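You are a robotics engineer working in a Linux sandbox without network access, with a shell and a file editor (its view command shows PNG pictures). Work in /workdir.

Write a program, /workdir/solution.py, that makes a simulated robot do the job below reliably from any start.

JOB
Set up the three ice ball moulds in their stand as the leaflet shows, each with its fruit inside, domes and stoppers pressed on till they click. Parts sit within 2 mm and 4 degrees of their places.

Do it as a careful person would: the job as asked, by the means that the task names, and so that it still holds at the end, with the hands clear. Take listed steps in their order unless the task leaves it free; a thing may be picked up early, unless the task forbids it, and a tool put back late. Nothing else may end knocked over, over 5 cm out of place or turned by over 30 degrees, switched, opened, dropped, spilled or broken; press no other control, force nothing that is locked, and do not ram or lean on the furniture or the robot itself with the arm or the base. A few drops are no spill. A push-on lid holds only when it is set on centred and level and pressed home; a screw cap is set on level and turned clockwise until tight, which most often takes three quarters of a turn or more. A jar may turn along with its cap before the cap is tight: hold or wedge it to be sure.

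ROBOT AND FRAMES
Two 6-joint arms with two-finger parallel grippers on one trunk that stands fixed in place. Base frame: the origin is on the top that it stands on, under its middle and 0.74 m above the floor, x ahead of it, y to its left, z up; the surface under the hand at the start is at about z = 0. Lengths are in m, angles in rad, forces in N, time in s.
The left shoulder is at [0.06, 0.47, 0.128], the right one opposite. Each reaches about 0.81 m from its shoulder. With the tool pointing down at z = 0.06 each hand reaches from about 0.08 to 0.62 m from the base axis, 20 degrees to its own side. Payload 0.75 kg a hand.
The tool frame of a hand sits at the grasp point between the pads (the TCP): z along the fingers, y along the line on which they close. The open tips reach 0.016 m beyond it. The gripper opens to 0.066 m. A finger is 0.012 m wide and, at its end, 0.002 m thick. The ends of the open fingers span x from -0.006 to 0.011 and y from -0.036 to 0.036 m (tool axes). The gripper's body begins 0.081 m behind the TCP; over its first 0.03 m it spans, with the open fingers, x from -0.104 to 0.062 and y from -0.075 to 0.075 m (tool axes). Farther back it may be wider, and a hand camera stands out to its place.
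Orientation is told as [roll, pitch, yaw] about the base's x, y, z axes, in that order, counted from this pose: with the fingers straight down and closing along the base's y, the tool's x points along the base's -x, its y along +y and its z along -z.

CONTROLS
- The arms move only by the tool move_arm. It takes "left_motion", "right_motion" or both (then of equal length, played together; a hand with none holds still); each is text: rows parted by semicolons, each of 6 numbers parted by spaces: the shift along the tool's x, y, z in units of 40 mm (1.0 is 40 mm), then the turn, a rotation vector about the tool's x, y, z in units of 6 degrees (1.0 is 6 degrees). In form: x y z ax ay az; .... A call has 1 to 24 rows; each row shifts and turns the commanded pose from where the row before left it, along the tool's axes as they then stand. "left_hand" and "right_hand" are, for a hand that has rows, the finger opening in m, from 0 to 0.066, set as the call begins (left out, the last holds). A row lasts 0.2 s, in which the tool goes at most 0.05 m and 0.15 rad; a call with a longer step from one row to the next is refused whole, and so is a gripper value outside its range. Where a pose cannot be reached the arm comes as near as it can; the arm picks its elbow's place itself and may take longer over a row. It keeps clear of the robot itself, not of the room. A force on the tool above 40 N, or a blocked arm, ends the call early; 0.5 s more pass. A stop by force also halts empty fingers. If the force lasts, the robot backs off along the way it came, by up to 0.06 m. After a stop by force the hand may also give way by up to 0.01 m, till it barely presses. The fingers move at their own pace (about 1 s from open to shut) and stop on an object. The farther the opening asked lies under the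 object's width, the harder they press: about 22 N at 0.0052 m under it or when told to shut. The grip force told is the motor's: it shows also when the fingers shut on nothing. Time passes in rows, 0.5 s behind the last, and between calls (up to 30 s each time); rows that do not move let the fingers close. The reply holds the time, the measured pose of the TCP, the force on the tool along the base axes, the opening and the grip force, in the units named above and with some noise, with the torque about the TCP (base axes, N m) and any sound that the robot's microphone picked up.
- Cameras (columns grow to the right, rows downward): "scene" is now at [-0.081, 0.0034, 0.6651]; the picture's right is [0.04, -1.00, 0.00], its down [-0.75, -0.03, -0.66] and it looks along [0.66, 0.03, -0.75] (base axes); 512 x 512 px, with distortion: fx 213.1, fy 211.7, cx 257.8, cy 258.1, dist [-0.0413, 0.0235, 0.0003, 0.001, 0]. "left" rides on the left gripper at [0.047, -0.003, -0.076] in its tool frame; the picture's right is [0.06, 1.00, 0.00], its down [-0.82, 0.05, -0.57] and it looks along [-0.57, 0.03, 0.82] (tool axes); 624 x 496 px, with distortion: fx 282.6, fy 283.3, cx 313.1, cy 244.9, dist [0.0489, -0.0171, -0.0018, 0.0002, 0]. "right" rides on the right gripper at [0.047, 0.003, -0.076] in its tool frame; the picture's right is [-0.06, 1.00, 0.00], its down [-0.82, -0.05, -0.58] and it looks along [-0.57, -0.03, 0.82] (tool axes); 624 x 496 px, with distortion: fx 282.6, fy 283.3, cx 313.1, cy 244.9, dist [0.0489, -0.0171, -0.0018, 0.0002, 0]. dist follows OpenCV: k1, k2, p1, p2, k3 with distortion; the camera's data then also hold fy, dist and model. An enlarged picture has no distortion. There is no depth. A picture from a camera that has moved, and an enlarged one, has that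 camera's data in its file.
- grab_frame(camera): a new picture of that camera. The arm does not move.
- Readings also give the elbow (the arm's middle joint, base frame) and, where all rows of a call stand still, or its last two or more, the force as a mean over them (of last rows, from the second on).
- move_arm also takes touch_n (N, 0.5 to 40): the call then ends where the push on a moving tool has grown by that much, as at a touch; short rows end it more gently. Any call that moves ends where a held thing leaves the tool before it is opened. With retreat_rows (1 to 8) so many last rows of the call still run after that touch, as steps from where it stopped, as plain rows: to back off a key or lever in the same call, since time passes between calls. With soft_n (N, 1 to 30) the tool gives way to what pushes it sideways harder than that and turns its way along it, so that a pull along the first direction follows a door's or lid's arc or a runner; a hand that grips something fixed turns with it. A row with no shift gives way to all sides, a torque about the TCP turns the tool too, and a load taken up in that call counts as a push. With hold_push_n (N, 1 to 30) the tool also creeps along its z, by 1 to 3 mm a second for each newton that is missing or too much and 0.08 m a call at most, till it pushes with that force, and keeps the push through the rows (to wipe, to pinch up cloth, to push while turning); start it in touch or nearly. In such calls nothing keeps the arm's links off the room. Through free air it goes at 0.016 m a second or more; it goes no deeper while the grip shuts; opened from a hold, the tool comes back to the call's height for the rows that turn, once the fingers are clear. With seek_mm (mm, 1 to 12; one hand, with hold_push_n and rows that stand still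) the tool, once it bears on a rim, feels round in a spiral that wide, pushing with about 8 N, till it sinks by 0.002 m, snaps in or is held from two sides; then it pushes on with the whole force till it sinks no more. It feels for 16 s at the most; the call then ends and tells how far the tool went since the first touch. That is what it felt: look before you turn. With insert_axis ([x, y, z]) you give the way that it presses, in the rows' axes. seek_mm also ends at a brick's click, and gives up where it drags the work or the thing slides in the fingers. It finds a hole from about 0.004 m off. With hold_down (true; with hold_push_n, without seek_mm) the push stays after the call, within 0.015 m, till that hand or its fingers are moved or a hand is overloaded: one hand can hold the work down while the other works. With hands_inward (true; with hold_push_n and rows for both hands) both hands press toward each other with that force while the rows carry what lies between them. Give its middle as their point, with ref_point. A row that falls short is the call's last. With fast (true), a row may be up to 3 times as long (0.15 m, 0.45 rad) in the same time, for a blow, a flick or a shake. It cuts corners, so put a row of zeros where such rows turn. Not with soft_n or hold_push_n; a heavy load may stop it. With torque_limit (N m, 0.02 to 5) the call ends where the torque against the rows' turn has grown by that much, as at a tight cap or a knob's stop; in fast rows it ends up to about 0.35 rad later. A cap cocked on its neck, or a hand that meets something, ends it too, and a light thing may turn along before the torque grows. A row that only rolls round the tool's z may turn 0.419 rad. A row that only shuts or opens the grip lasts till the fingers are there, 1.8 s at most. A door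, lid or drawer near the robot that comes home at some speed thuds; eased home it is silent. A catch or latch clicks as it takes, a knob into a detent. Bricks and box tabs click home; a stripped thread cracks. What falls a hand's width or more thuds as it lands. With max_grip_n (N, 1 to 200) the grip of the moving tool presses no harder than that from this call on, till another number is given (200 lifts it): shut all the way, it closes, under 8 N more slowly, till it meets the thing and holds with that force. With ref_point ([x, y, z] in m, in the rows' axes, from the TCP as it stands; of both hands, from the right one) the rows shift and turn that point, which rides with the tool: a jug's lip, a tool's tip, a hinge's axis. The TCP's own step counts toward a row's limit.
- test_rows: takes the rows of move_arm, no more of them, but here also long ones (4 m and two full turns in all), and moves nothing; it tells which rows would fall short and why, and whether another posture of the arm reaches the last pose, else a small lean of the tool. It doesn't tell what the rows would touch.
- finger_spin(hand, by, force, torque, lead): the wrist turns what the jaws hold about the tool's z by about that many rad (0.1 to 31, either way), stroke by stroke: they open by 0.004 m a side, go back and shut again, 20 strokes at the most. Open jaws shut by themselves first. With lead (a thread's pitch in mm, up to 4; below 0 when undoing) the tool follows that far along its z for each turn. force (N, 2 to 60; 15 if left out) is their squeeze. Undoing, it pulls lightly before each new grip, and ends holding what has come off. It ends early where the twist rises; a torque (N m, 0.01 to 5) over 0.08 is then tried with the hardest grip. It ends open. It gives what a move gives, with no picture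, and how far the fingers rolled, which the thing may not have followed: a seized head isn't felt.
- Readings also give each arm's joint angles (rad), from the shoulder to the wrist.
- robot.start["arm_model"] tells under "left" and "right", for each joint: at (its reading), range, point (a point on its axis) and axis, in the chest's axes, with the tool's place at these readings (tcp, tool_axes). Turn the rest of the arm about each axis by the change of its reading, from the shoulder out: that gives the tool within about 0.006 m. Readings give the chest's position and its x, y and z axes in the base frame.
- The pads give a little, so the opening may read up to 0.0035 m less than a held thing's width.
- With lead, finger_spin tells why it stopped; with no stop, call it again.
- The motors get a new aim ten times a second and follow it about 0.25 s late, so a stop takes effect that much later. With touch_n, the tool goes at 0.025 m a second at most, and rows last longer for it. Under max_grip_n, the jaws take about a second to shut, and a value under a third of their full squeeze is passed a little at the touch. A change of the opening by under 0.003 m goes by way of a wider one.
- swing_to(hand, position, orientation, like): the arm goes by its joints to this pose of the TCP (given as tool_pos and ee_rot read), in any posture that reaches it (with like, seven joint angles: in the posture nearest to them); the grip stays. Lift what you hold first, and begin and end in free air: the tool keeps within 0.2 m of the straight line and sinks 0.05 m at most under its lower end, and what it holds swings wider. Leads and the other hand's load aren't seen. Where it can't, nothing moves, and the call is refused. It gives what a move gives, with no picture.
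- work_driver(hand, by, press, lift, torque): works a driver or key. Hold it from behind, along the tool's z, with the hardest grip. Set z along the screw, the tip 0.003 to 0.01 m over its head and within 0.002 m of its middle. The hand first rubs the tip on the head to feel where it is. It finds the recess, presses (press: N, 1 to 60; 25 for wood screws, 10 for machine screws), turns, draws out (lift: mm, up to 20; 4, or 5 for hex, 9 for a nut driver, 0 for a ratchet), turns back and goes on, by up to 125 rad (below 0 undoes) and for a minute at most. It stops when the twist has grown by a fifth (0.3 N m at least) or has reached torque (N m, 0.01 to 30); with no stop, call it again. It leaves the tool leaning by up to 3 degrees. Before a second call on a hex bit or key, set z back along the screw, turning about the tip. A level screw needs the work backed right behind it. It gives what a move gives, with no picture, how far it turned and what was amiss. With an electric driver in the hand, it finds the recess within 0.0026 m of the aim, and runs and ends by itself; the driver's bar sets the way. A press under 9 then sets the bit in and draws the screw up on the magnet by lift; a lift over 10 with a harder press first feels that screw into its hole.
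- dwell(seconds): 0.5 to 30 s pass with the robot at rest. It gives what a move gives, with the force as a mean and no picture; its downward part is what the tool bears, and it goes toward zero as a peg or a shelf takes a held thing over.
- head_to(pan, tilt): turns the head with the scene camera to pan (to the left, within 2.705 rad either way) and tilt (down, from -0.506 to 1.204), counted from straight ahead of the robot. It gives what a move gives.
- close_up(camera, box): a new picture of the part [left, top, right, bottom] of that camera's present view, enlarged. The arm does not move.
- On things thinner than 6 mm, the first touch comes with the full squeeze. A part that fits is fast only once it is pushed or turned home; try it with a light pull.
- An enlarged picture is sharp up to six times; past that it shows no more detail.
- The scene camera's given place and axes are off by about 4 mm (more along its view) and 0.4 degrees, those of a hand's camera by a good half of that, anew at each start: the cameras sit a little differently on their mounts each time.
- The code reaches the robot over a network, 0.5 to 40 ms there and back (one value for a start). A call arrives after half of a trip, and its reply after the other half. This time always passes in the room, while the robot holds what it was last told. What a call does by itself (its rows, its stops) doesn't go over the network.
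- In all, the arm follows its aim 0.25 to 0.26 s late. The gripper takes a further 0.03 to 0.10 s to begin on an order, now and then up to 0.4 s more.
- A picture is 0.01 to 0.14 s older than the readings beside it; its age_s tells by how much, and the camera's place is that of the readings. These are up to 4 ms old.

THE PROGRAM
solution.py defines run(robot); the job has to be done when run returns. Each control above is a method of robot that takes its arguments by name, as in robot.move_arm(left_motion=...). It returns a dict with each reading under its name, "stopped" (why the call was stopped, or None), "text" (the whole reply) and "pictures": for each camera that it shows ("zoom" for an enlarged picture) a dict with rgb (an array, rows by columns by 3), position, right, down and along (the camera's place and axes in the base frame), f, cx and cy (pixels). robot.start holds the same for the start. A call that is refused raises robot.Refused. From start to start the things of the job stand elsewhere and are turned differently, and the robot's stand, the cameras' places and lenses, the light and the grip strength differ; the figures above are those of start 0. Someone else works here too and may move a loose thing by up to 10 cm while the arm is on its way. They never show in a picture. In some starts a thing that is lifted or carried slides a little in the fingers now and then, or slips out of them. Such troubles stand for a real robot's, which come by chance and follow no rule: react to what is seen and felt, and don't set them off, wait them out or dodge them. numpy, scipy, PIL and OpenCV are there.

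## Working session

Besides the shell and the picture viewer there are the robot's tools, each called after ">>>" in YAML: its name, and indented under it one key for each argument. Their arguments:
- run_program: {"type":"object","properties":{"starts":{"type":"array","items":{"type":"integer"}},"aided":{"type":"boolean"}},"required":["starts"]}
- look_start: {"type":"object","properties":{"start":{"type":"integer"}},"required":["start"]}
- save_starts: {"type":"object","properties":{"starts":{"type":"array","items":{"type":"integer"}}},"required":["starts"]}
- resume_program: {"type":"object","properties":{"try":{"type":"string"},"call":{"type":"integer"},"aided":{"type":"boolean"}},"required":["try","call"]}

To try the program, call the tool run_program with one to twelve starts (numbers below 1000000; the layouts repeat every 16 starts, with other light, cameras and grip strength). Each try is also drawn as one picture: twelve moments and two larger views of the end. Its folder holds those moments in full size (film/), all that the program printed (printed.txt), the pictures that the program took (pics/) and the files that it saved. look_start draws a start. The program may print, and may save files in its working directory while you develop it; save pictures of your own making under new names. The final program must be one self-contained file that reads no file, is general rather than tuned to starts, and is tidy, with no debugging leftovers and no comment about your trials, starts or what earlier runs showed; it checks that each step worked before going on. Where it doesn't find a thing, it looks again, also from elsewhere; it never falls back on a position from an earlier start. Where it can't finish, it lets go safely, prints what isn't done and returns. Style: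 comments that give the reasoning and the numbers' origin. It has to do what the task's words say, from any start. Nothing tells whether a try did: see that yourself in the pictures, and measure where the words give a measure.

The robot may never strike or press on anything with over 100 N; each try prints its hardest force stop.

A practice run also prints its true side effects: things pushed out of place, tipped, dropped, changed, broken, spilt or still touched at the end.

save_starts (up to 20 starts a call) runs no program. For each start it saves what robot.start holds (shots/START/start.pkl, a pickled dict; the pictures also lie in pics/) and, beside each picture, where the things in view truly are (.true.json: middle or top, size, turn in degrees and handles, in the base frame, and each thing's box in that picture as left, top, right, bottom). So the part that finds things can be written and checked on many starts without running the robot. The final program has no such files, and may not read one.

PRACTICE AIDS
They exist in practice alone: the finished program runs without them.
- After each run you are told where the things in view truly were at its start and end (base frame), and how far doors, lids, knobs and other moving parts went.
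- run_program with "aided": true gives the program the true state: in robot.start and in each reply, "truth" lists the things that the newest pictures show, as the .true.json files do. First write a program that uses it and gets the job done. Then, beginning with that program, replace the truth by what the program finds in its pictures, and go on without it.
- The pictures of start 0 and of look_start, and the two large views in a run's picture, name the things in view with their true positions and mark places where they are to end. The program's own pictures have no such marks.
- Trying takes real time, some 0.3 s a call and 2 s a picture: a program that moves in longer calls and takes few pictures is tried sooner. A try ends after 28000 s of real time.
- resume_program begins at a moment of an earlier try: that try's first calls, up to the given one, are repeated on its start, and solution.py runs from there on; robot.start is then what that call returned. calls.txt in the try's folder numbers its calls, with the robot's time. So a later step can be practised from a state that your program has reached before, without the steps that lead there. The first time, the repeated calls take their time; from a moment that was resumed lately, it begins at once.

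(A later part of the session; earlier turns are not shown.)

>>> run_program:
  starts: [0]
  aided: true

```text
start 0: the program crashed; ended at 22 s after 33 calls; force stops 0; side effects: none; picture: runs/003_start0/film.png
truly, at the start (base frame, m): mould cup middle [0.421, 0.399, 0.029], turned -146.0 degrees; cherry middle [0.178, 0.232, 0.011], turned -111.0 degrees; mould cup middle [0.245, 0.399, 0.026], turned -146.0 degrees; melon ball middle [0.306, 0.237, 0.023], turned 162.0 degrees; mould cup middle [0.182, 0.12, 0.018], turned 166.0 degrees; green grape middle [0.366, 0.114, 0.01], turned -134.0 degrees; mould dome middle [0.21, -0.314, 0.027], turned -20.0 degrees; mould stopper middle [0.304, -0.255, 0.023], turned 77.0 degrees; mould dome middle [0.299, -0.375, 0.021], turned -9.0 degrees; mould stopper middle [0.171, -0.212, 0.012], turned -44.0 degrees; mould dome middle [0.386, 0.007, 0.021], turned 32.0 degrees; mould stopper middle [0.193, -0.14, 0.012], turned 128.0 degrees; fruit board middle [0.353, 0.331, 0.007], turned -93.0 degrees; ice mould stand middle [0.28, 0.05, 0.012], turned -90.0 degrees; dome board middle [0.325, -0.218, 0.01], turned -90.0 degrees; ice ball moulds leaflet middle [0.584, 0.04, 0.133], turned -93.0 degrees
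truly, at the end (base frame, m): mould cup middle [0.421, 0.399, 0.029], turned -146.0 degrees; cherry middle [0.178, 0.232, 0.011], turned -111.0 degrees; mould cup middle [0.245, 0.399, 0.026], turned -146.0 degrees; melon ball middle [0.306, 0.237, 0.023], turned 162.0 degrees; mould cup middle [0.182, 0.12, 0.018], turned 166.0 degrees; green grape middle [0.366, 0.114, 0.01], turned -134.0 degrees; mould dome middle [0.21, -0.314, 0.027], turned -20.0 degrees; mould stopper middle [0.304, -0.255, 0.023], turned 77.0 degrees; mould dome middle [0.299, -0.375, 0.021], turned -9.0 degrees; mould stopper middle [0.171, -0.212, 0.012], turned -44.0 degrees; mould dome middle [0.386, 0.007, 0.021], turned 32.0 degrees; mould stopper middle [0.193, -0.14, 0.012], turned 128.0 degrees; dome board middle [0.325, -0.218, 0.01], turned -90.0 degrees; ice mould stand middle [0.28, 0.05, 0.012], turned -90.0 degrees; fruit board middle [0.353, 0.331, 0.007], turned -93.0 degrees; checked tea towel middle [0.267, 0.699, 0.019], its own corners [[0.354, 0.665, 0.01], [0.28, 0.741, 0.001], [0.174, 0.782, 0.001], [0.284, 0.634, 0.042]], 20% lying open
 'chest position', 'chest axes', 'head pan, tilt', 'truth', 'pictures']
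1.0668621063232422 4.20 times; it has an f, cx and cy of its own {'position': array([-0.081 ,  0.0034,  0.6651]), 'right': array([ 0.042 , -0.9991,  0.    ]), 'down': array([-0.7495, -0.0315, -0.6612]), 'along': array([ 0.6606,  0.0278, -0.7502]), 'f': 895.1, 'cx': 268.2, 'cy': 376.4, 'age_s': 0.044, 'rgb': (512, 512, 3)}
3.2 [0.3017, 0.3992, 0.2495] [-0.007, 0.0, 0.002] [2.4, -0.8, 2.2] []
3.9 [0.3016, 0.3992, 0.2494] [-0.007, 0.0, 0.002] [2.5, -0.8, 1.9] []
4.7 [0.3015, 0.3993, 0.2493] [-0.007, 0.0, 0.002] [2.3, -2.1, 1.2] []
5.4 [0.3012, 0.3994, 0.2493] [-0.007, 0.0, 0.0] [2.3, -0.7, 1.1]
6.2 [0.2997, 0.3998, 0.2495] [-0.007, 0.0, 0.0] [2.0, -0.9, 1.1]
6.9 [0.2988, 0.4, 0.2487] [-0.007, 0.002, 0.0] [1.5, -0.9, 1.1]
7.7 [0.2985, 0.4, 0.2489] [-0.007, 0.0, 0.0] [2.4, -0.7, 1.0]
8.4 [0.2978, 0.4001, 0.2494] [-0.007, -0.002, 0.0] [2.9, -0.2, 0.5]
9.2 [0.2965, 0.4007, 0.2489] [-0.007, 0.002, 0.0] [2.9, -1.1, 0.8]
9.9 [0.2958, 0.4002, 0.2491] [-0.007, 0.0, 0.002] [2.5, -0.6, 1.2]
10.7 [0.2948, 0.4004, 0.2492] [-0.007, 0.0, 0.002] [2.6, -1.1, 0.1]
11.4 [0.2937, 0.4004, 0.2493] [-0.007, 0.0, 0.002] [3.1, -0.4, 1.6]
12.2 [0.2921, 0.4004, 0.249] [-0.007, 0.0, 0.002] [2.7, -0.9, 0.4]
12.9 [0.292, 0.4004, 0.2489] [-0.007, 0.002, 0.002] [1.9, 0.1, 0.7]
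13.6 [0.2919, 0.4004, 0.2489] [-0.007, 0.002, 0.002] [-0.3, 0.7, -0.5]
14.4 [0.2919, 0.4004, 0.2489] [-0.007, 0.002, 0.002] [-0.4, 0.3, -1.3]
15.1 [0.2919, 0.4004, 0.249] [-0.007, 0.002, 0.002] [-1.6, 0.3, -1.4]
15.9 [0.2924, 0.4005, 0.2482] [-0.007, 0.004, 0.002] [-2.6, -0.5, -0.2]
16.6 [0.2931, 0.4006, 0.2473] [-0.005, 0.007, 0.002] [-2.4, 0.3, -2.7]
17.4 [0.2936, 0.401, 0.2474] [-0.005, 0.007, 0.0] [-2.6, -0.1, -1.5]
18.1 [0.2949, 0.4005, 0.2483] [-0.007, 0.005, 0.0] [-2.3, 0.1, -1.6]
18.9 [0.2961, 0.4004, 0.2481] [-0.007, 0.005, 0.0] [-1.2, 1.0, -1.9]
19.6 [0.2966, 0.4003, 0.2483] [-0.007, 0.005, 0.0] [-2.0, 0.6, -1.7]
Traceback (most recent call last):
  File "solution.py", line 38, in run
    pr,Rr=pose(r,'right')
          ~~~~^^^^^^^^^^^
  File "solution.py", line 5, in pose
    return np.array(r[h+'_tool_pos']), Ro.from_euler('xyz',r[h+'_ee_rot']).as_matrix()@R0
                    ~^^^^^^^^^^^^^^^
KeyError: 'right_tool_pos'
```

```bash
cd /workdir; ls -R runs/003_start0; cut -c1-600 runs/003_start0/printed.txt | head -40; head -20 runs/003_start0/calls.txt | cut -c1-300
```

```text
runs/003_start0:
calls.txt
film
film.png
pics
printed.txt
solution.py

runs/003_start0/film:
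00_0s.png
01_0s.png
02_5s.png
03_5s.png
04_11s.png
05_11s.png
06_16s.png
07_16s.png
08_22s.png
09_22s.png
10_22s.png
11_22s.png

runs/003_start0/pics:
000_left.json
000_left.png
000_right.json
000_right.png
000_scene.json
000_scene.png
002_zoom.json
002_zoom.png
003_zoom.json
003_zoom.png
004_zoom.json
004_zoom.png
005_zoom.json
005_zoom.png
006_zoom.json
006_zoom.png
007_zoom.json
007_zoom.png
036_right.json
036_right.png
037_zoom.json
037_zoom.png
/workdir/runs/003_start0 ['.link', 'solution.py', 'printed.txt', 'pics'] solution.py
[{'name': 'mould cup', 'centre': [0.421, 0.399, 0.029], 'size': [0.057, 0.057, 0.036], 'yaw': -146.0, 'tilt': 0, 'foot_top_z': [0.011, 0.047]}, {'name': 'cherry', 'centre': [0.178, 0.232, 0.011], 'size': [0.022, 0.022, 0.022], 'yaw': -111.0, 'tilt': 0, 'foot_top_z': [0.0, 0.022]}, {'name': 'mould cup', 'centre': [0.245, 0.399, 0.026], 'size': [0.057, 0.057, 0.036], 'yaw': -146.0, 'tilt': 21, 'foot_top_z': [-0.005, 0.057]}, {'name': 'melon ball', 'centre': [0.306, 0.237, 0.023], 'size': [0.024, 0.024, 0.024], 'yaw': 162.0, 'tilt': 0, 'foot_top_z': [0.011, 0.035]}, {'name': 'mould cup', 'centre'
1.6002273559570312 time: 2.1
left_tool_pos: [0.302, 0.3992, 0.2496]
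left_ee_rot: [-0.007, -0.002, 0.002]
left_ft_force: [1.7, -0.4, 1.3]
left_moment: [-0.02, -0.12, 0.02]
left_gripper_width: 0.0663
left_gripper_force: 0.1
left_joint angles: [0.279, -0.353, 0.0, 1.861, 0.007, 1.632, 0.281]
left_elbow: [0.012, 0.4812, 0.4305]
right_tool_pos: [0.3016, -0.4009, 0.249]
right_ee_rot: [0.005, 0.007, -0.002]
right_ft_force: [2.2, 1.7, 0.7]
right_moment: [-0.01, 0.01, -0.01]
right_gripper_width: 0.066
right_gripper_force: 0.0
right_joint angles: [0.274, -0.351, 0.0, 1.859, 0.007, 1.637, 0.276]
right_elbow: [0.0177, -0.4855, 0.4318]
left joints allow a turn about the tool's z of: [3.316, -2.793]
right joints allow a turn about the tool's z of: [2.793, -3.316]
chest position: [-0.0001, 0.0, 0.128]
chest axes: [[1.0, 0.0, 0.0], [0.0, 1.0, 0.0], [0.0, 0.0, 1.0]]
head pan, tilt: [0.042, 0.848] [] ['stopped', 'text', 'time', 'left_tool_pos', 'left_ee_rot', 'left_ft_force', 'left_moment', 'left_gripper_width', 'left_gripper_force', 'left_joint angles', 'left_elbow', 'right_tool_pos', 'right_ee_rot', 'right_ft_force', 'right_moment', 'right_gripper_width', 'right_gripper_force', 'right_joint angles', 'right_elbow', "left joints allow a turn about the tool's z of", "right joints allow a turn about the tool's z of", 'chest position', 'chest axes', 'head pan, tilt', 'truth', 'pictures']
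1.0668621063232422 4.20 times; it has an f, cx and cy of its own {'position': array([-0.081 ,  0.0034,  0.6651]), 'right': array([ 0.042 , -0.9991,  0.    ]), 'down': array([-0.7495, -0.0315, -0.6612]), 'along': array([ 0.6606,  0.0278, -0.7502]), 'f': 895.1, 'cx': 268.2, 'cy': 376.4, 'age_s': 0.044, 'rgb': (512, 512, 3)}
3.2 [0.3017, 0.3992, 0.2495] [-0.007, 0.0, 0.002] [2.4, -0.8, 2.2] []
3.9 [0.3016, 0.3992, 0.2494] [-0.007, 0.0, 0.002] [2.5, -0.8, 1.9] []
4.7 [0.3015, 0.3993, 0.2493] [-0.007, 0.0, 0.002] [2.3, -2.1, 1.2] []
5.4 [0.3012, 0.3994, 0.2493] [-0.007, 0.0, 0.0] [2.3, -0.7, 1.1]
6.2 [0.2997, 0.3998, 0.2495] [-0.007, 0.0, 0.0] [2.0, -0.9, 1.1]
6.9 [0.2988, 0.4, 0.2487] [-0.007, 0.002, 0.0] [1.5, -0.9, 1.1]
7.7 [0.2985, 0.4, 0.2489] [-0.007, 0.0, 0.0] [2.4, -0.7, 1.0]
8.4 [0.2978, 0.4001, 0.2494] [-0.007, -0.002, 0.0] [2.9, -0.2, 0.5]
9.2 [0.2965, 0.4007, 0.2489] [-0.007, 0.002, 0.0] [2.9, -1.1, 0.8]
9.9 [0.2958, 0.4002, 0.2491] [-0.007, 0.0, 0.002] [2.5, -0.6, 1.2]
10.7 [0.2948, 0.4004, 0.2492] [-0.007, 0.0, 0.002] [2.6, -1.1, 0.1]
11.4 [0.2937, 0.4004, 0.2493] [-0.007, 0.0, 0.002] [3.1, -0.4, 1.6]
12.2 [0.2921, 0.4004, 0.249] [-0.007, 0.0, 0.002] [2.7, -0.9, 0.4]
12.9 [0.292, 0.4004, 0.2489] [-0.007, 0.002, 0.002] [1.9, 0.1, 0.7]
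13.6 [0.2919, 0.4004, 0.2489] [-0.007, 0.002, 0.002] [-0.3, 0.7, -0.5]
1 2.1 s move_arm
2 2.2 s close_up
3 2.2 s close_up
4 2.3 s close_up
5 2.3 s close_up
6 2.4 s close_up
7 2.4 s close_up
8 3.2 s move_arm
9 3.9 s move_arm
10 4.7 s move_arm
11 5.4 s move_arm
12 6.2 s move_arm
13 6.9 s move_arm
14 7.7 s move_arm
15 8.4 s move_arm
16 9.2 s move_arm
17 9.9 s move_arm
18 10.7 s move_arm
19 11.4 s move_arm
20 12.2 s move_arm
```

```bash
cd /workdir; cat > dev/cat.py <<'E'
import sys, cv2, numpy as np
# usage: cat.py out ncols files...
out=sys.argv[1]; n=int(sys.argv[2]); fs=sys.argv[3:]
ims=[cv2.imread(f) for f in fs]
H=max(i.shape[0] for i in ims); W=max(i.shape[1] for i in ims)
P=[]
for f,i in zip(fs,ims):
    c=np.zeros((H,W,3),np.uint8); c[:i.shape[0],:i.shape[1]]=i
    cv2.putText(c,f.split('/')[-1][:-4],(3,14),0,.5,(0,255,0),1); P.append(c)
while len(P)%n: P.append(np.zeros((H,W,3),np.uint8))
cv2.imwrite(out,np.vstack([np.hstack(P[i:i+n]) for i in range(0,len(P),n)]))
E
python3 dev/cat.py view/a.png 3 runs/003_start0/pics/00[2-7]_zoom.png runs/003_start0/pics/03*.png
```

```text
(no output)
```

View /workdir/view/a.png

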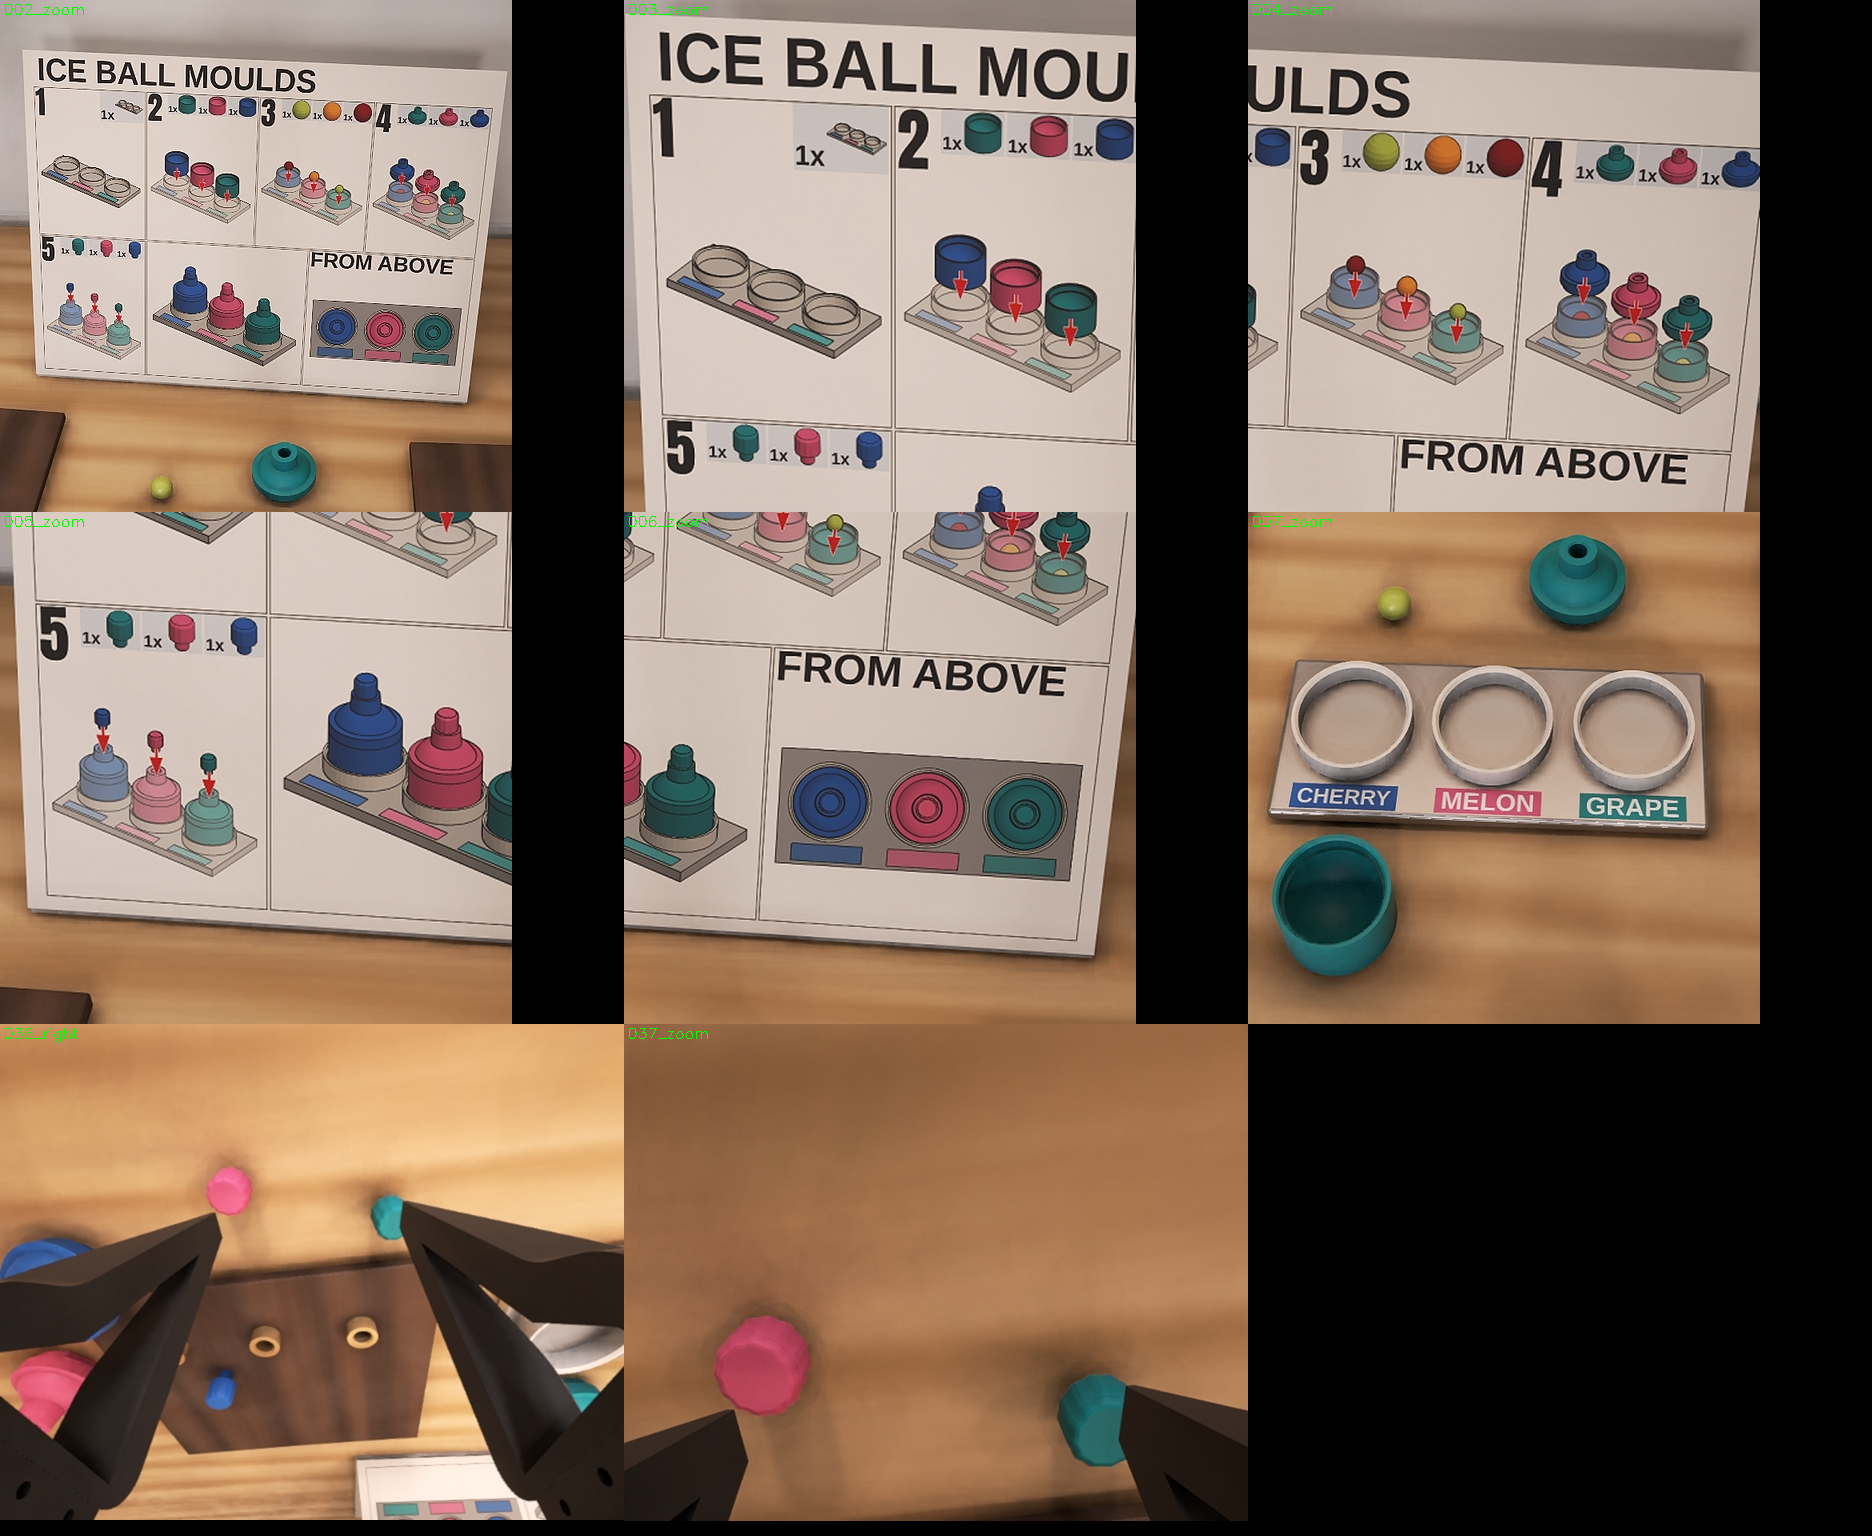

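```bash
cd /workdir; cat > dev/lib.py <<'E'
import numpy as np, os, time, pickle
from scipy.spatial.transform import Rotation as Ro
R0=np.diag([-1.,1,-1])
def ori(r=0,p=0,y=0): return Ro.from_euler('xyz',[r,p,y],degrees=True).as_matrix()@R0
def rows(p,R,p1,R1,n=None,step=0.04):
    rv=Ro.from_matrix(R.T@R1).as_rotvec()
    if n is None: n=int(max(1,np.ceil(np.linalg.norm(p1-p)/step),np.ceil(np.linalg.norm(rv)/0.13)))
    out=[];Rc=R
    for i in range(n):
        d=Rc.T@(p1-p)/n
        out.append(' '.join('%.5f'%v for v in list(d/0.04)+list(rv/n/np.radians(6))))
        Rc=Rc@Ro.from_rotvec(rv/n).as_matrix()
    return out
class Bot:
    def __init__(s,robot):
        s.robot=robot; s.r=dict(robot.start); s.log=[('start',{},robot.start,None)]
        s.cmd={h:s.pose(h) for h in('left','right')}
    def pose(s,h): return np.array(s.r[h+'_tool_pos']), Ro.from_euler('xyz',s.r[h+'_ee_rot']).as_matrix()@R0
    def call(s,name,tag=None,**k):
        r=getattr(s.robot,name)(**k); s.r.update(r)
        s.log.append((name,k,r,dict(tag=tag,cmd=dict(s.cmd),state={a:b for a,b in s.r.items() if a not in('pictures','text')}))); return r
    def go(s,h,p,R,w=None,n=None,step=0.04,**k):
        p=np.array(p,float); rw=rows(*s.cmd[h],p,R,n,step); s.cmd[h]=(p,R)
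        if w is not None: k[h+'_hand']=w
        for i in range(0,len(rw),24):
            r=s.call('move_arm',**{h+'_motion':';'.join(rw[i:i+24])},**k)
        if r['stopped']: print('STOP',r['stopped'])
        return r
    def grip(s,h,w,**k):
        return s.call('move_arm',**{h+'_motion':'0 0 0 0 0 0',h+'_hand':w},**k)
    def frame(s,c,tag=None): return s.call('grab_frame',tag,camera=c)['pictures'][c]
    def zoom(s,c,box,tag=None): return s.call('close_up',tag,camera=c,box=[int(b) for b in box])['pictures']['zoom']
    def zoom_at(s,c,p,half,tag=None):
        if c=='scene': cam=s.robot.start['pictures']['scene']; C=cam['position']; M=np.array([cam['right'],cam['down'],cam['along']]); W,H=512,512
        else:
            cam=s.robot.start['pictures'][c]; W,H=624,496
            p0=np.array(s.robot.start[c+'_tool_pos']); Rs=Ro.from_euler('xyz',s.robot.start[c+'_ee_rot']).as_matrix()@R0
            p1,R1=s.pose(c); D=R1@Rs.T; C=p1+D@(cam['position']-p0); M=np.array([cam['right'],cam['down'],cam['along']])@D.T
        v=M@(np.array(p)-C); u=np.array([cam['cx'],cam['cy']])+cam['f']*v[:2]/v[2]; hw=half/v[2]*cam['f']
        hh=hw*H/W
        return s.zoom(c,[max(0,u[0]-hw),max(0,u[1]-hh),min(W,u[0]+hw),min(H,u[1]+hh)],tag)
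    def save(s): pickle.dump(s.log,open('log.pkl','wb'))
E
cat > solution.py <<'E'
import sys; sys.path.insert(0,'/workdir/dev')
from lib import *
def run(robot):
    b=Bot(robot)
    try: go(b)
    finally: b.save()
def go(b):
    b.go('left',[.3,.35,.2],R0); b.go('right',[.3,-.35,.2],R0)
    b.zoom_at('scene',[.28,.05,.01],.15,'stand')
    # side views with the camera low
    for tag,h,p,half in (('dome','right',[.386,.007,.02],.06),('cup','left',[.182,.12,.02],.06),('stopper','right',[.193,-.14,.012],.035)):
        p=np.array(p)
        yaw={'dome':90,'cup':-70,'stopper':80}[tag]
        d=np.array([np.cos(np.radians(yaw)),np.sin(np.radians(yaw)),0])
        b.go(h,p-d*.06+[0,0,.15],ori(0,0,yaw))
        b.go(h,p+[0,0,.05],ori(0,0,yaw)); b.zoom_at(h,p,half,tag+'_top'); b.frame(h)
        b.go(h,p-d*.06+[0,0,.06],ori(0,-30,yaw))
        b.go(h,p-d*.06+[0,0,.015],ori(0,-35,yaw)); b.zoom_at(h,p,half,tag+'_side')
        b.go(h,p-d*.06+[0,0,.15],ori(0,0,yaw))
        b.go(h,[.3,.35 if h=='left' else -.35,.2],R0)
    # dome underside
    p=np.array([.386,.007,.035])
    b.go('right',p+[0,0,.08],ori(0,0,45)); b.go('right',p+[0,0,.004],ori(0,0,45)); b.frame('right'); r=b.grip('right',0,max_grip_n=15); print(r['text'])
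    b.frame('right')
    b.go('right',p+[0,0,.1],ori(0,0,45)); b.frame('right'); b.zoom('right',[112,50,512,370])
    b.go('right',[.25,-.03,.25],ori(0,-80,90))
    b.go('left',[.25,.12,.22],ori(0,-30,-90)); b.frame('left'); b.zoom_at('left',[.25,-.01,.25],.06)
    b.zoom_at('scene',[.25,-.03,.25],.07)
    b.zoom_at('scene',[.25,-.08,.25],.16)
E
```

```text
(no output)
```

>>> run_program:
  starts: [0]
  aided: true

```text
start 0: the program ran to its end; ended at 50 s after 44 calls; force stops 0; side effects: ice teal dome is still touched; picture: runs/004_start0/film.png
truly, at the start (base frame, m): mould cup middle [0.421, 0.399, 0.029], turned -146.0 degrees; cherry middle [0.178, 0.232, 0.011], turned -111.0 degrees; mould cup middle [0.245, 0.399, 0.026], turned -146.0 degrees; melon ball middle [0.306, 0.237, 0.023], turned 162.0 degrees; mould cup middle [0.182, 0.12, 0.018], turned 166.0 degrees; green grape middle [0.366, 0.114, 0.01], turned -134.0 degrees; mould dome middle [0.21, -0.314, 0.027], turned -20.0 degrees; mould stopper middle [0.304, -0.255, 0.023], turned 77.0 degrees; mould dome middle [0.299, -0.375, 0.021], turned -9.0 degrees; mould stopper middle [0.171, -0.212, 0.012], turned -44.0 degrees; mould dome middle [0.386, 0.007, 0.021], turned 32.0 degrees; mould stopper middle [0.193, -0.14, 0.012], turned 128.0 degrees; fruit board middle [0.353, 0.331, 0.007], turned -93.0 degrees; ice mould stand middle [0.28, 0.05, 0.012], turned -90.0 degrees; dome board middle [0.325, -0.218, 0.01], turned -90.0 degrees; ice ball moulds leaflet middle [0.584, 0.04, 0.133], turned -93.0 degrees
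truly, at the end (base frame, m): mould cup middle [0.421, 0.399, 0.029], turned -146.0 degrees; cherry middle [0.178, 0.232, 0.011], turned -111.0 degrees; mould cup middle [0.245, 0.399, 0.026], turned -146.0 degrees; melon ball middle [0.306, 0.237, 0.023], turned 162.0 degrees; mould cup middle [0.182, 0.12, 0.018], turned 166.0 degrees; green grape middle [0.366, 0.114, 0.01], turned -134.0 degrees; mould dome middle [0.21, -0.314, 0.027], turned -20.0 degrees; mould stopper middle [0.304, -0.255, 0.023], turned 77.0 degrees; mould dome middle [0.299, -0.375, 0.021], turned -9.0 degrees; mould stopper middle [0.171, -0.212, 0.012], turned -44.0 degrees; mould dome middle [0.252, -0.026, 0.237], turned 32.0 degrees; mould stopper middle [0.193, -0.14, 0.012], turned 128.0 degrees; ice mould stand middle [0.28, 0.05, 0.012], turned -90.0 degrees; dome board middle [0.325, -0.218, 0.01], turned -90.0 degrees; fruit board middle [0.353, 0.331, 0.007], turned -93.0 degrees; ice ball moulds leaflet middle [0.584, 0.04, 0.133], turned -93.0 degrees
time: 41.7
left_tool_pos: [0.2986, 0.3497, 0.2007]
left_ee_rot: [-0.007, 0.0, -0.002]
left_ft_force: [-1.6, 0.2, -0.1]
left_mean force: [-0.29, -0.02, -0.13]
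left_moment: [0.02, -0.05, -0.02]
left_gripper_width: 0.0663
left_gripper_force: 0.1
left_joint angles: [0.463, -0.3, 0.0, 1.977, 0.007, 1.461, 0.459]
left_elbow: [0.0326, 0.4827, 0.4331]
right_tool_pos: [0.3848, 0.0022, 0.0285]
right_ee_rot: [0.0, 0.019, 0.777]
right_ft_force: [4.8, 5.9, 0.3]
right_mean force: [4.51, 6.12, 0.07]
right_moment: [-0.1, 0.02, 0.0]
right_gripper_width: 0.0546
right_gripper_force: 14.0
right_joint angles: [0.967, 0.948, 0.0, 0.712, 0.003, 1.503, 0.19]
right_elbow: [0.2187, -0.2418, 0.254]
right joints allow a turn about the tool's z of: [2.793, -3.142]
chest position: [-0.0001, 0.0, 0.128]
chest axes: [[1.0, 0.0, 0.0], [0.0, 1.0, 0.0], [0.0, 0.0, 1.0]]
head pan, tilt: [0.042, 0.848]
```

```bash
cd /workdir; ls runs/004_start0/pics/*.png | xargs -n1 basename | tr '\n' ' '; python3 dev/cat.py view/a.png 3 $(ls runs/004_start0/pics/*.png | tail -n +5 | head -9);  python3 dev/cat.py view/b.png 3 $(ls runs/004_start0/pics/*.png | tail -n +14)
```

```text
000_left.png 000_right.png 000_scene.png 003_zoom.png 007_zoom.png 008_right.png 011_zoom.png 018_zoom.png 019_left.png 022_zoom.png 029_zoom.png 030_right.png 033_zoom.png 040_right.png 042_right.png 044_right.png 045_zoom.png 049_left.png 050_zoom.png 051_zoom.png 052_zoom.png 
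```

View /workdir/view/a.png

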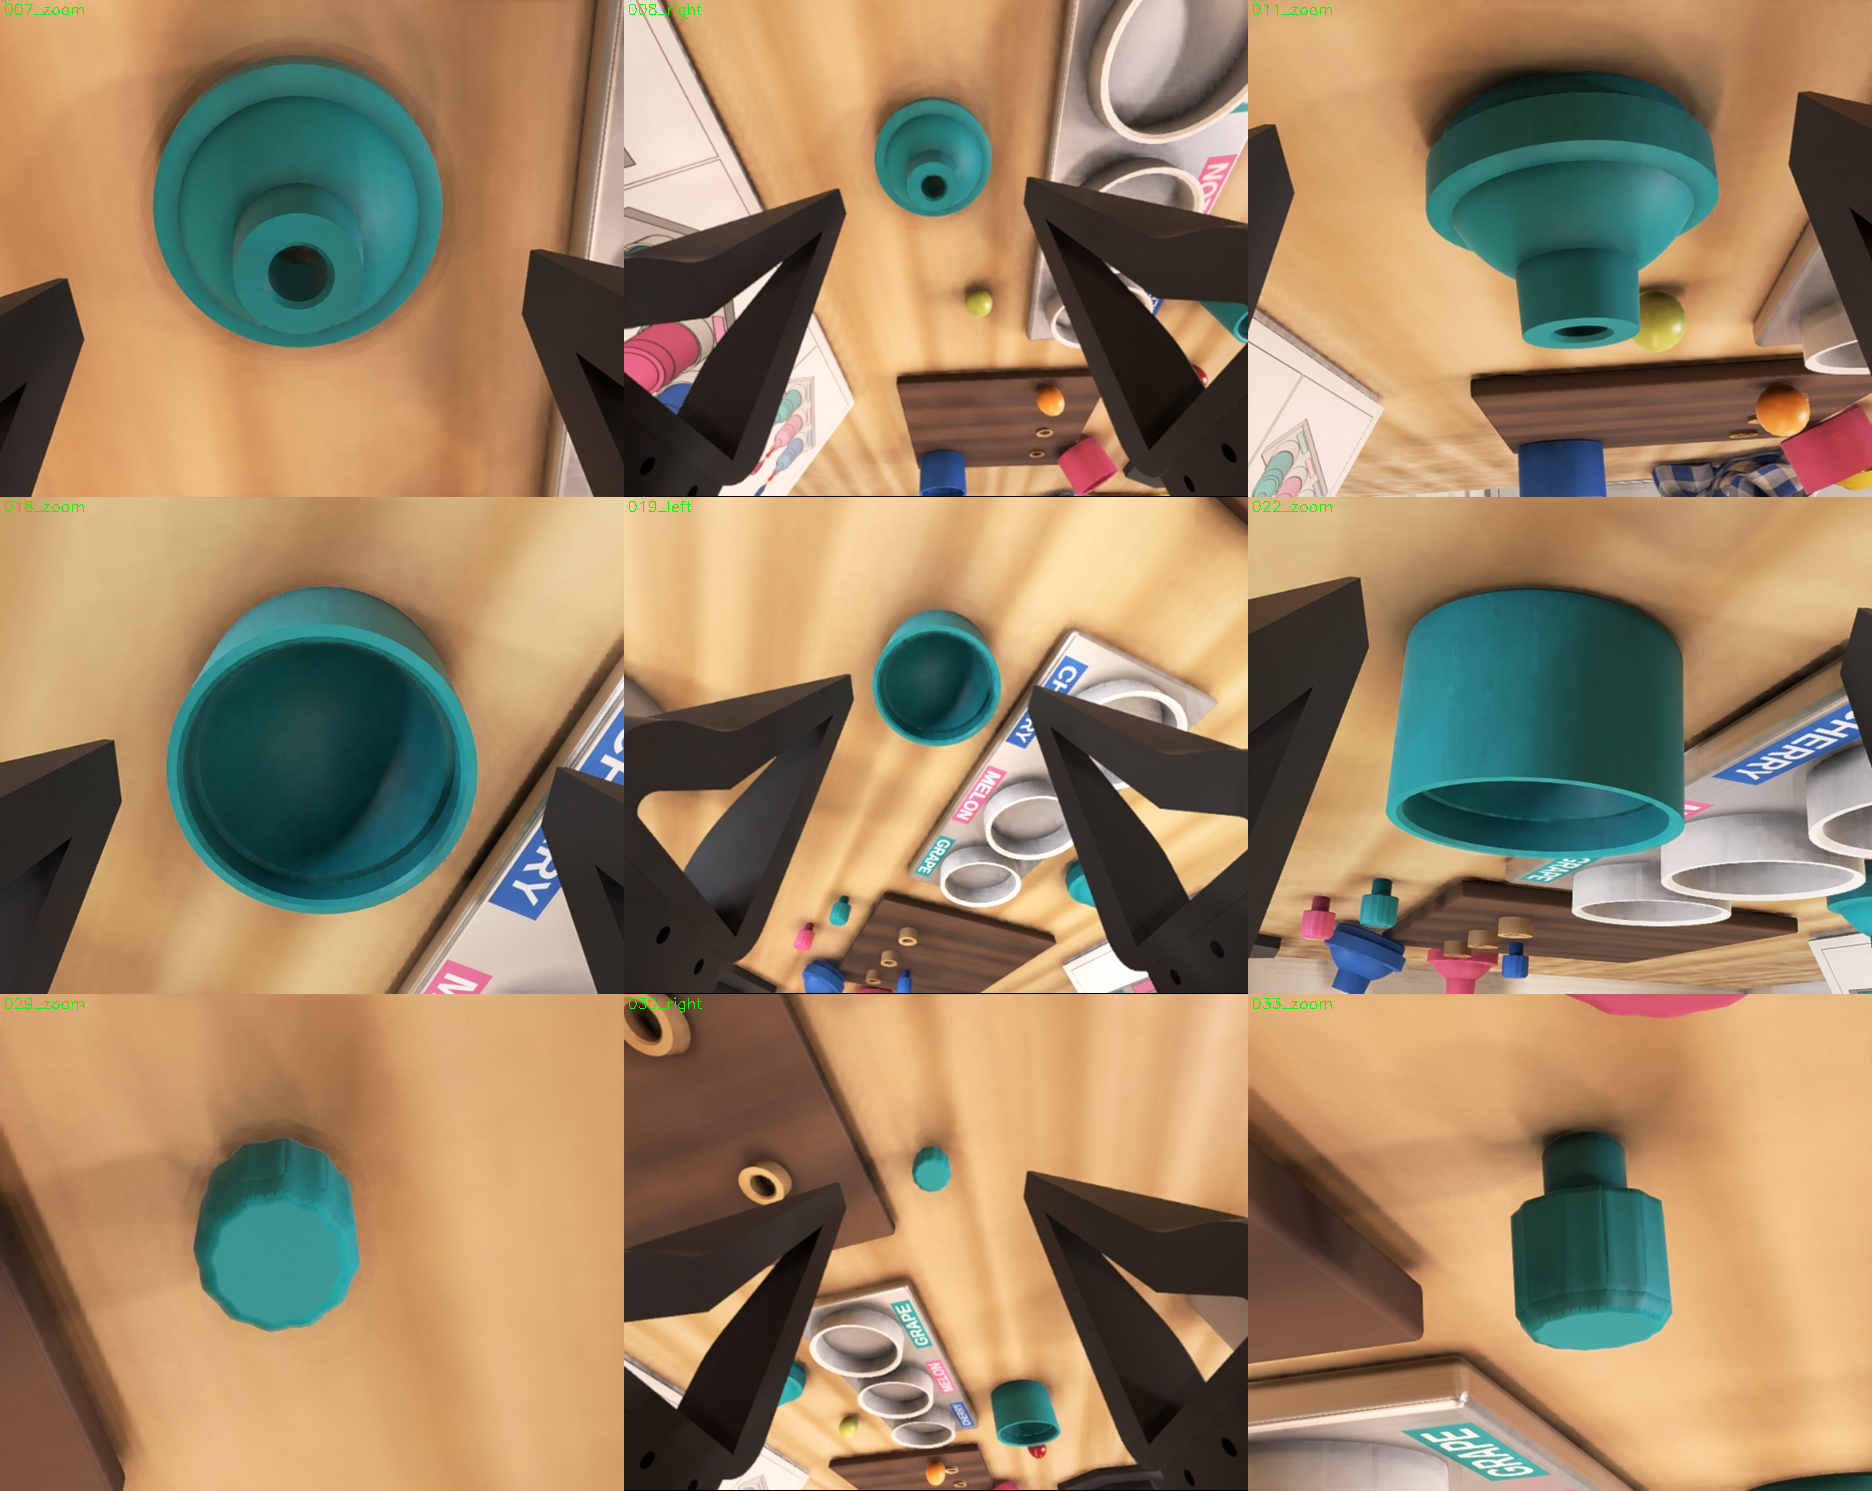

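View /workdir/view/b.png

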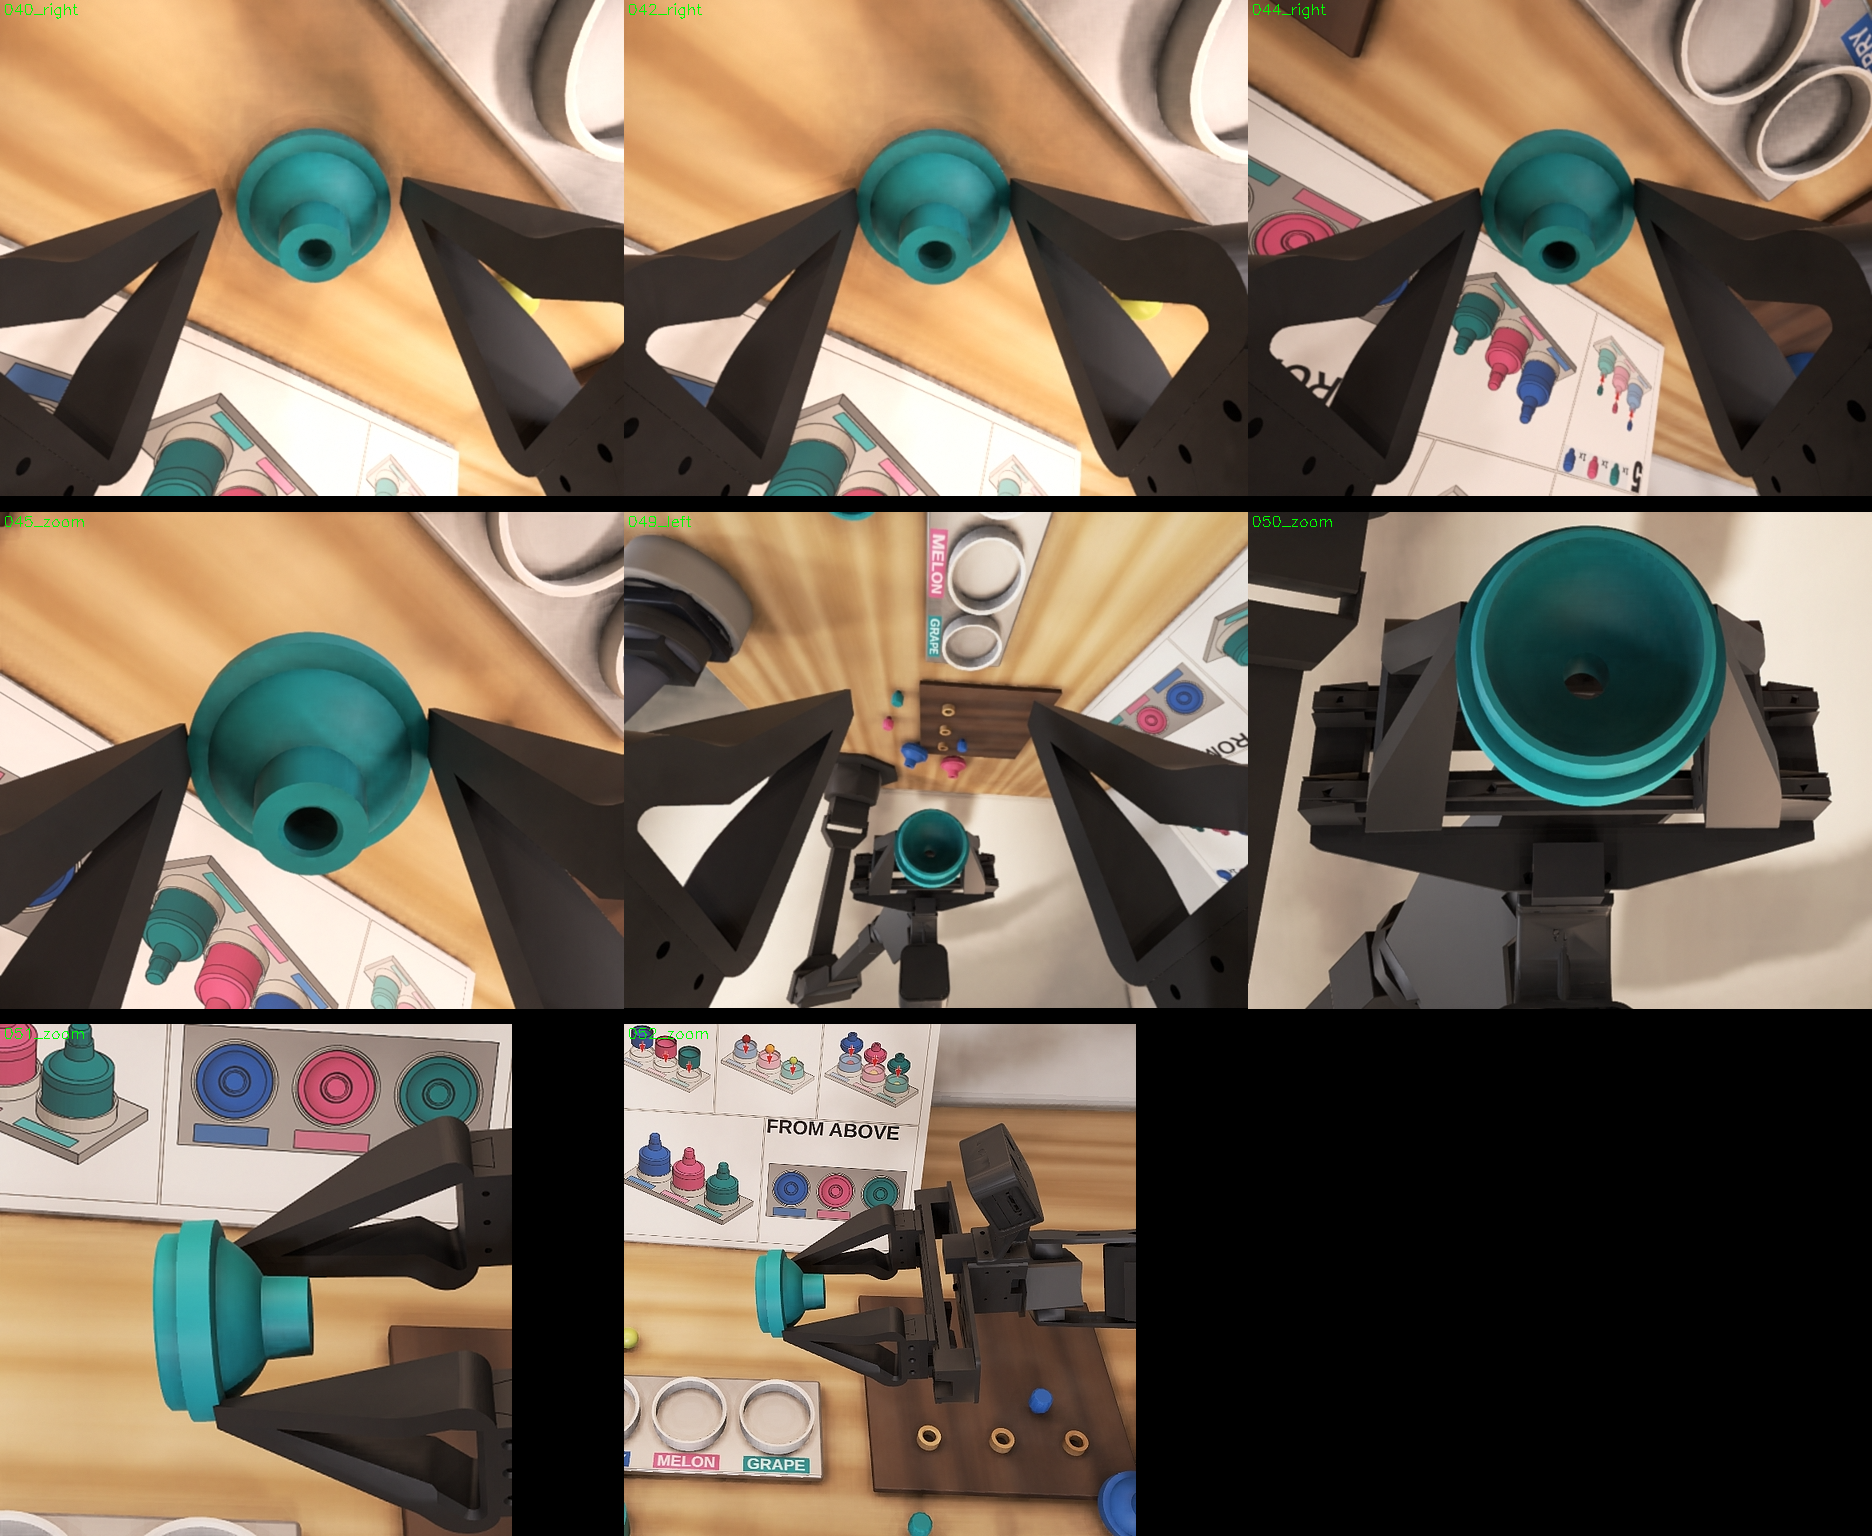

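```bash
cd /workdir; cat > dev/geo.py <<'E'
import numpy as np, cv2, pickle
from scipy.spatial.transform import Rotation as Ro
from scipy.optimize import least_squares
from scipy.ndimage import map_coordinates
def pics(run):
    L=pickle.load(open(f'/workdir/runs/{run}/log.pkl','rb'))
    return [(i,l[3]['tag'] if l[3] else None,list(l[2]['pictures'].values())[0],l[3]) for i,l in enumerate(L) if i and l[2].get('pictures')]
def proj(pic,Pc):
    x=Pc[:,:2]/Pc[:,2:]
    if 'dist' in pic:
        k1,k2,p1,p2,k3=pic['dist']; r2=(x**2).sum(1); a,b=x.T
        g=1+k1*r2+k2*r2**2+k3*r2**3
        x=np.c_[a*g+2*p1*a*b+p2*(r2+2*a*a), b*g+p1*(r2+2*b*b)+2*p2*a*b]
    return x*[pic['f'],pic.get('fy',pic['f'])]+[pic['cx'],pic['cy']]
def camM(pic): return np.array([pic['right'],pic['down'],pic['along']])
def raster(prof):
    im=np.zeros((600,400),np.uint8); cv2.fillPoly(im,[np.round(np.array(prof)*10*16).astype(np.int32)],1,shift=4)
    big=np.hstack([im[:,:0:-1],im]); big=cv2.erode(big,np.ones((5,5)),borderValue=0); return big[:,399:]
def samples(prof,crease,cam,n=48):
    # cam: camera position in part frame (mm) -> list (i,t,phi,type)
    prof=np.array(prof); S=[]
    for i in crease:
        for ph in np.arange(n)*2*np.pi/n: S.append((i,0,ph,0))
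    rho=np.hypot(*cam[:2]); az=np.arctan2(cam[1],cam[0])
    for i in range(len(prof)-1):
        d=prof[i+1]-prof[i]; L=np.hypot(*d); nr,nz=d[1]/L,-d[0]/L
        if nr<0.05: continue
        c=(nr*prof[i,0]+nz*(prof[i,1]-cam[2]))/(nr*rho)
        if abs(c)<1:
            m=max(1,int(L/1.2))
            for t in (np.arange(m)+.5)/m:
                for s in(1,-1): S.append((i,t,az+s*np.arccos(c),1))
    S=np.array(S); P,T=points(prof,S); ras=raster(prof)
    d=cam-P; d/=np.linalg.norm(d,axis=1)[:,None]
    Q=P[:,None]+d[:,None]*np.arange(.3,70,.3)[None,:,None]
    r=np.hypot(Q[...,0],Q[...,1]); z=Q[...,2]
    hit=ras[np.clip(z*10,0,599).astype(int),np.clip(r*10,0,399).astype(int)]&(z>0)
    return S[~hit.any(1)]
def points(prof,S):
    prof=np.array(prof); i=S[:,0].astype(int); j=np.minimum(i+1,len(prof)-1); rz=prof[i]+(prof[j]-prof[i])*S[:,1:2]; c,s=np.cos(S[:,2]),np.sin(S[:,2])
    P=np.c_[rz[:,0]*c,rz[:,0]*s,rz[:,1]]; d=prof[j]-prof[i]
    T=np.where(S[:,3:]==0,np.c_[-s,c,0*c],np.c_[d[:,0]*c,d[:,0]*s,d[:,1]]); T/=np.linalg.norm(T,axis=1)[:,None]
    return P,T
def search(img,u,n,w,minstr=3):
    t=np.arange(-w,w+.01,.5); tn=np.c_[-n[:,1],n[:,0]]
    pr=0
    for o in(-1.5,0,1.5):
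        X=u[:,None]+n[:,None]*t[None,:,None]+tn[:,None]*o
        pr=pr+np.stack([map_coordinates(img[...,c],[X[...,1],X[...,0]],order=1,mode='nearest') for c in range(3)],-1)/3
    g=np.linalg.norm(pr[:,2:]-pr[:,:-2],axis=2); t=t[1:-1]
    k=np.argmax(g*np.exp(-.5*(t/w*1.5)**2),1); k=np.clip(k,1,len(t)-2); I=np.arange(len(u))
    a,b,c=g[I,k-1],g[I,k],g[I,k+1]; off=t[k]+.5*np.clip(.5*(a-c)/np.minimum(a-2*b+c,-1e-6),-1,1)
    return off,b>minstr
E
cat > dev/g1.py <<'E'
from geo import *
import sys
PP=pics('004_start0')
for i,tag,p,_ in PP: print(i,tag,p['rgb'].shape,p['f'])
E
cd dev; python3 g1.py
```

```text
3 stand (512, 512, 3) 1229.9
6 dome_top (497, 624, 3) 703.4
7 None (496, 624, 3) 282.6
10 dome_side (497, 624, 3) 794.4
15 cup_top (497, 624, 3) 687.4
16 None (496, 624, 3) 282.6
19 cup_side (497, 624, 3) 772.7
24 stopper_top (497, 624, 3) 1204.1
25 None (496, 624, 3) 282.6
28 stopper_side (497, 624, 3) 1330.1
33 None (496, 624, 3) 282.6
35 None (496, 624, 3) 282.6
37 None (496, 624, 3) 282.6
38 None (497, 624, 3) 446.7
41 None (496, 624, 3) 282.6
42 None (497, 624, 3) 1019.0
43 None (512, 512, 3) 1896.9
44 None (512, 512, 3) 831.5
```

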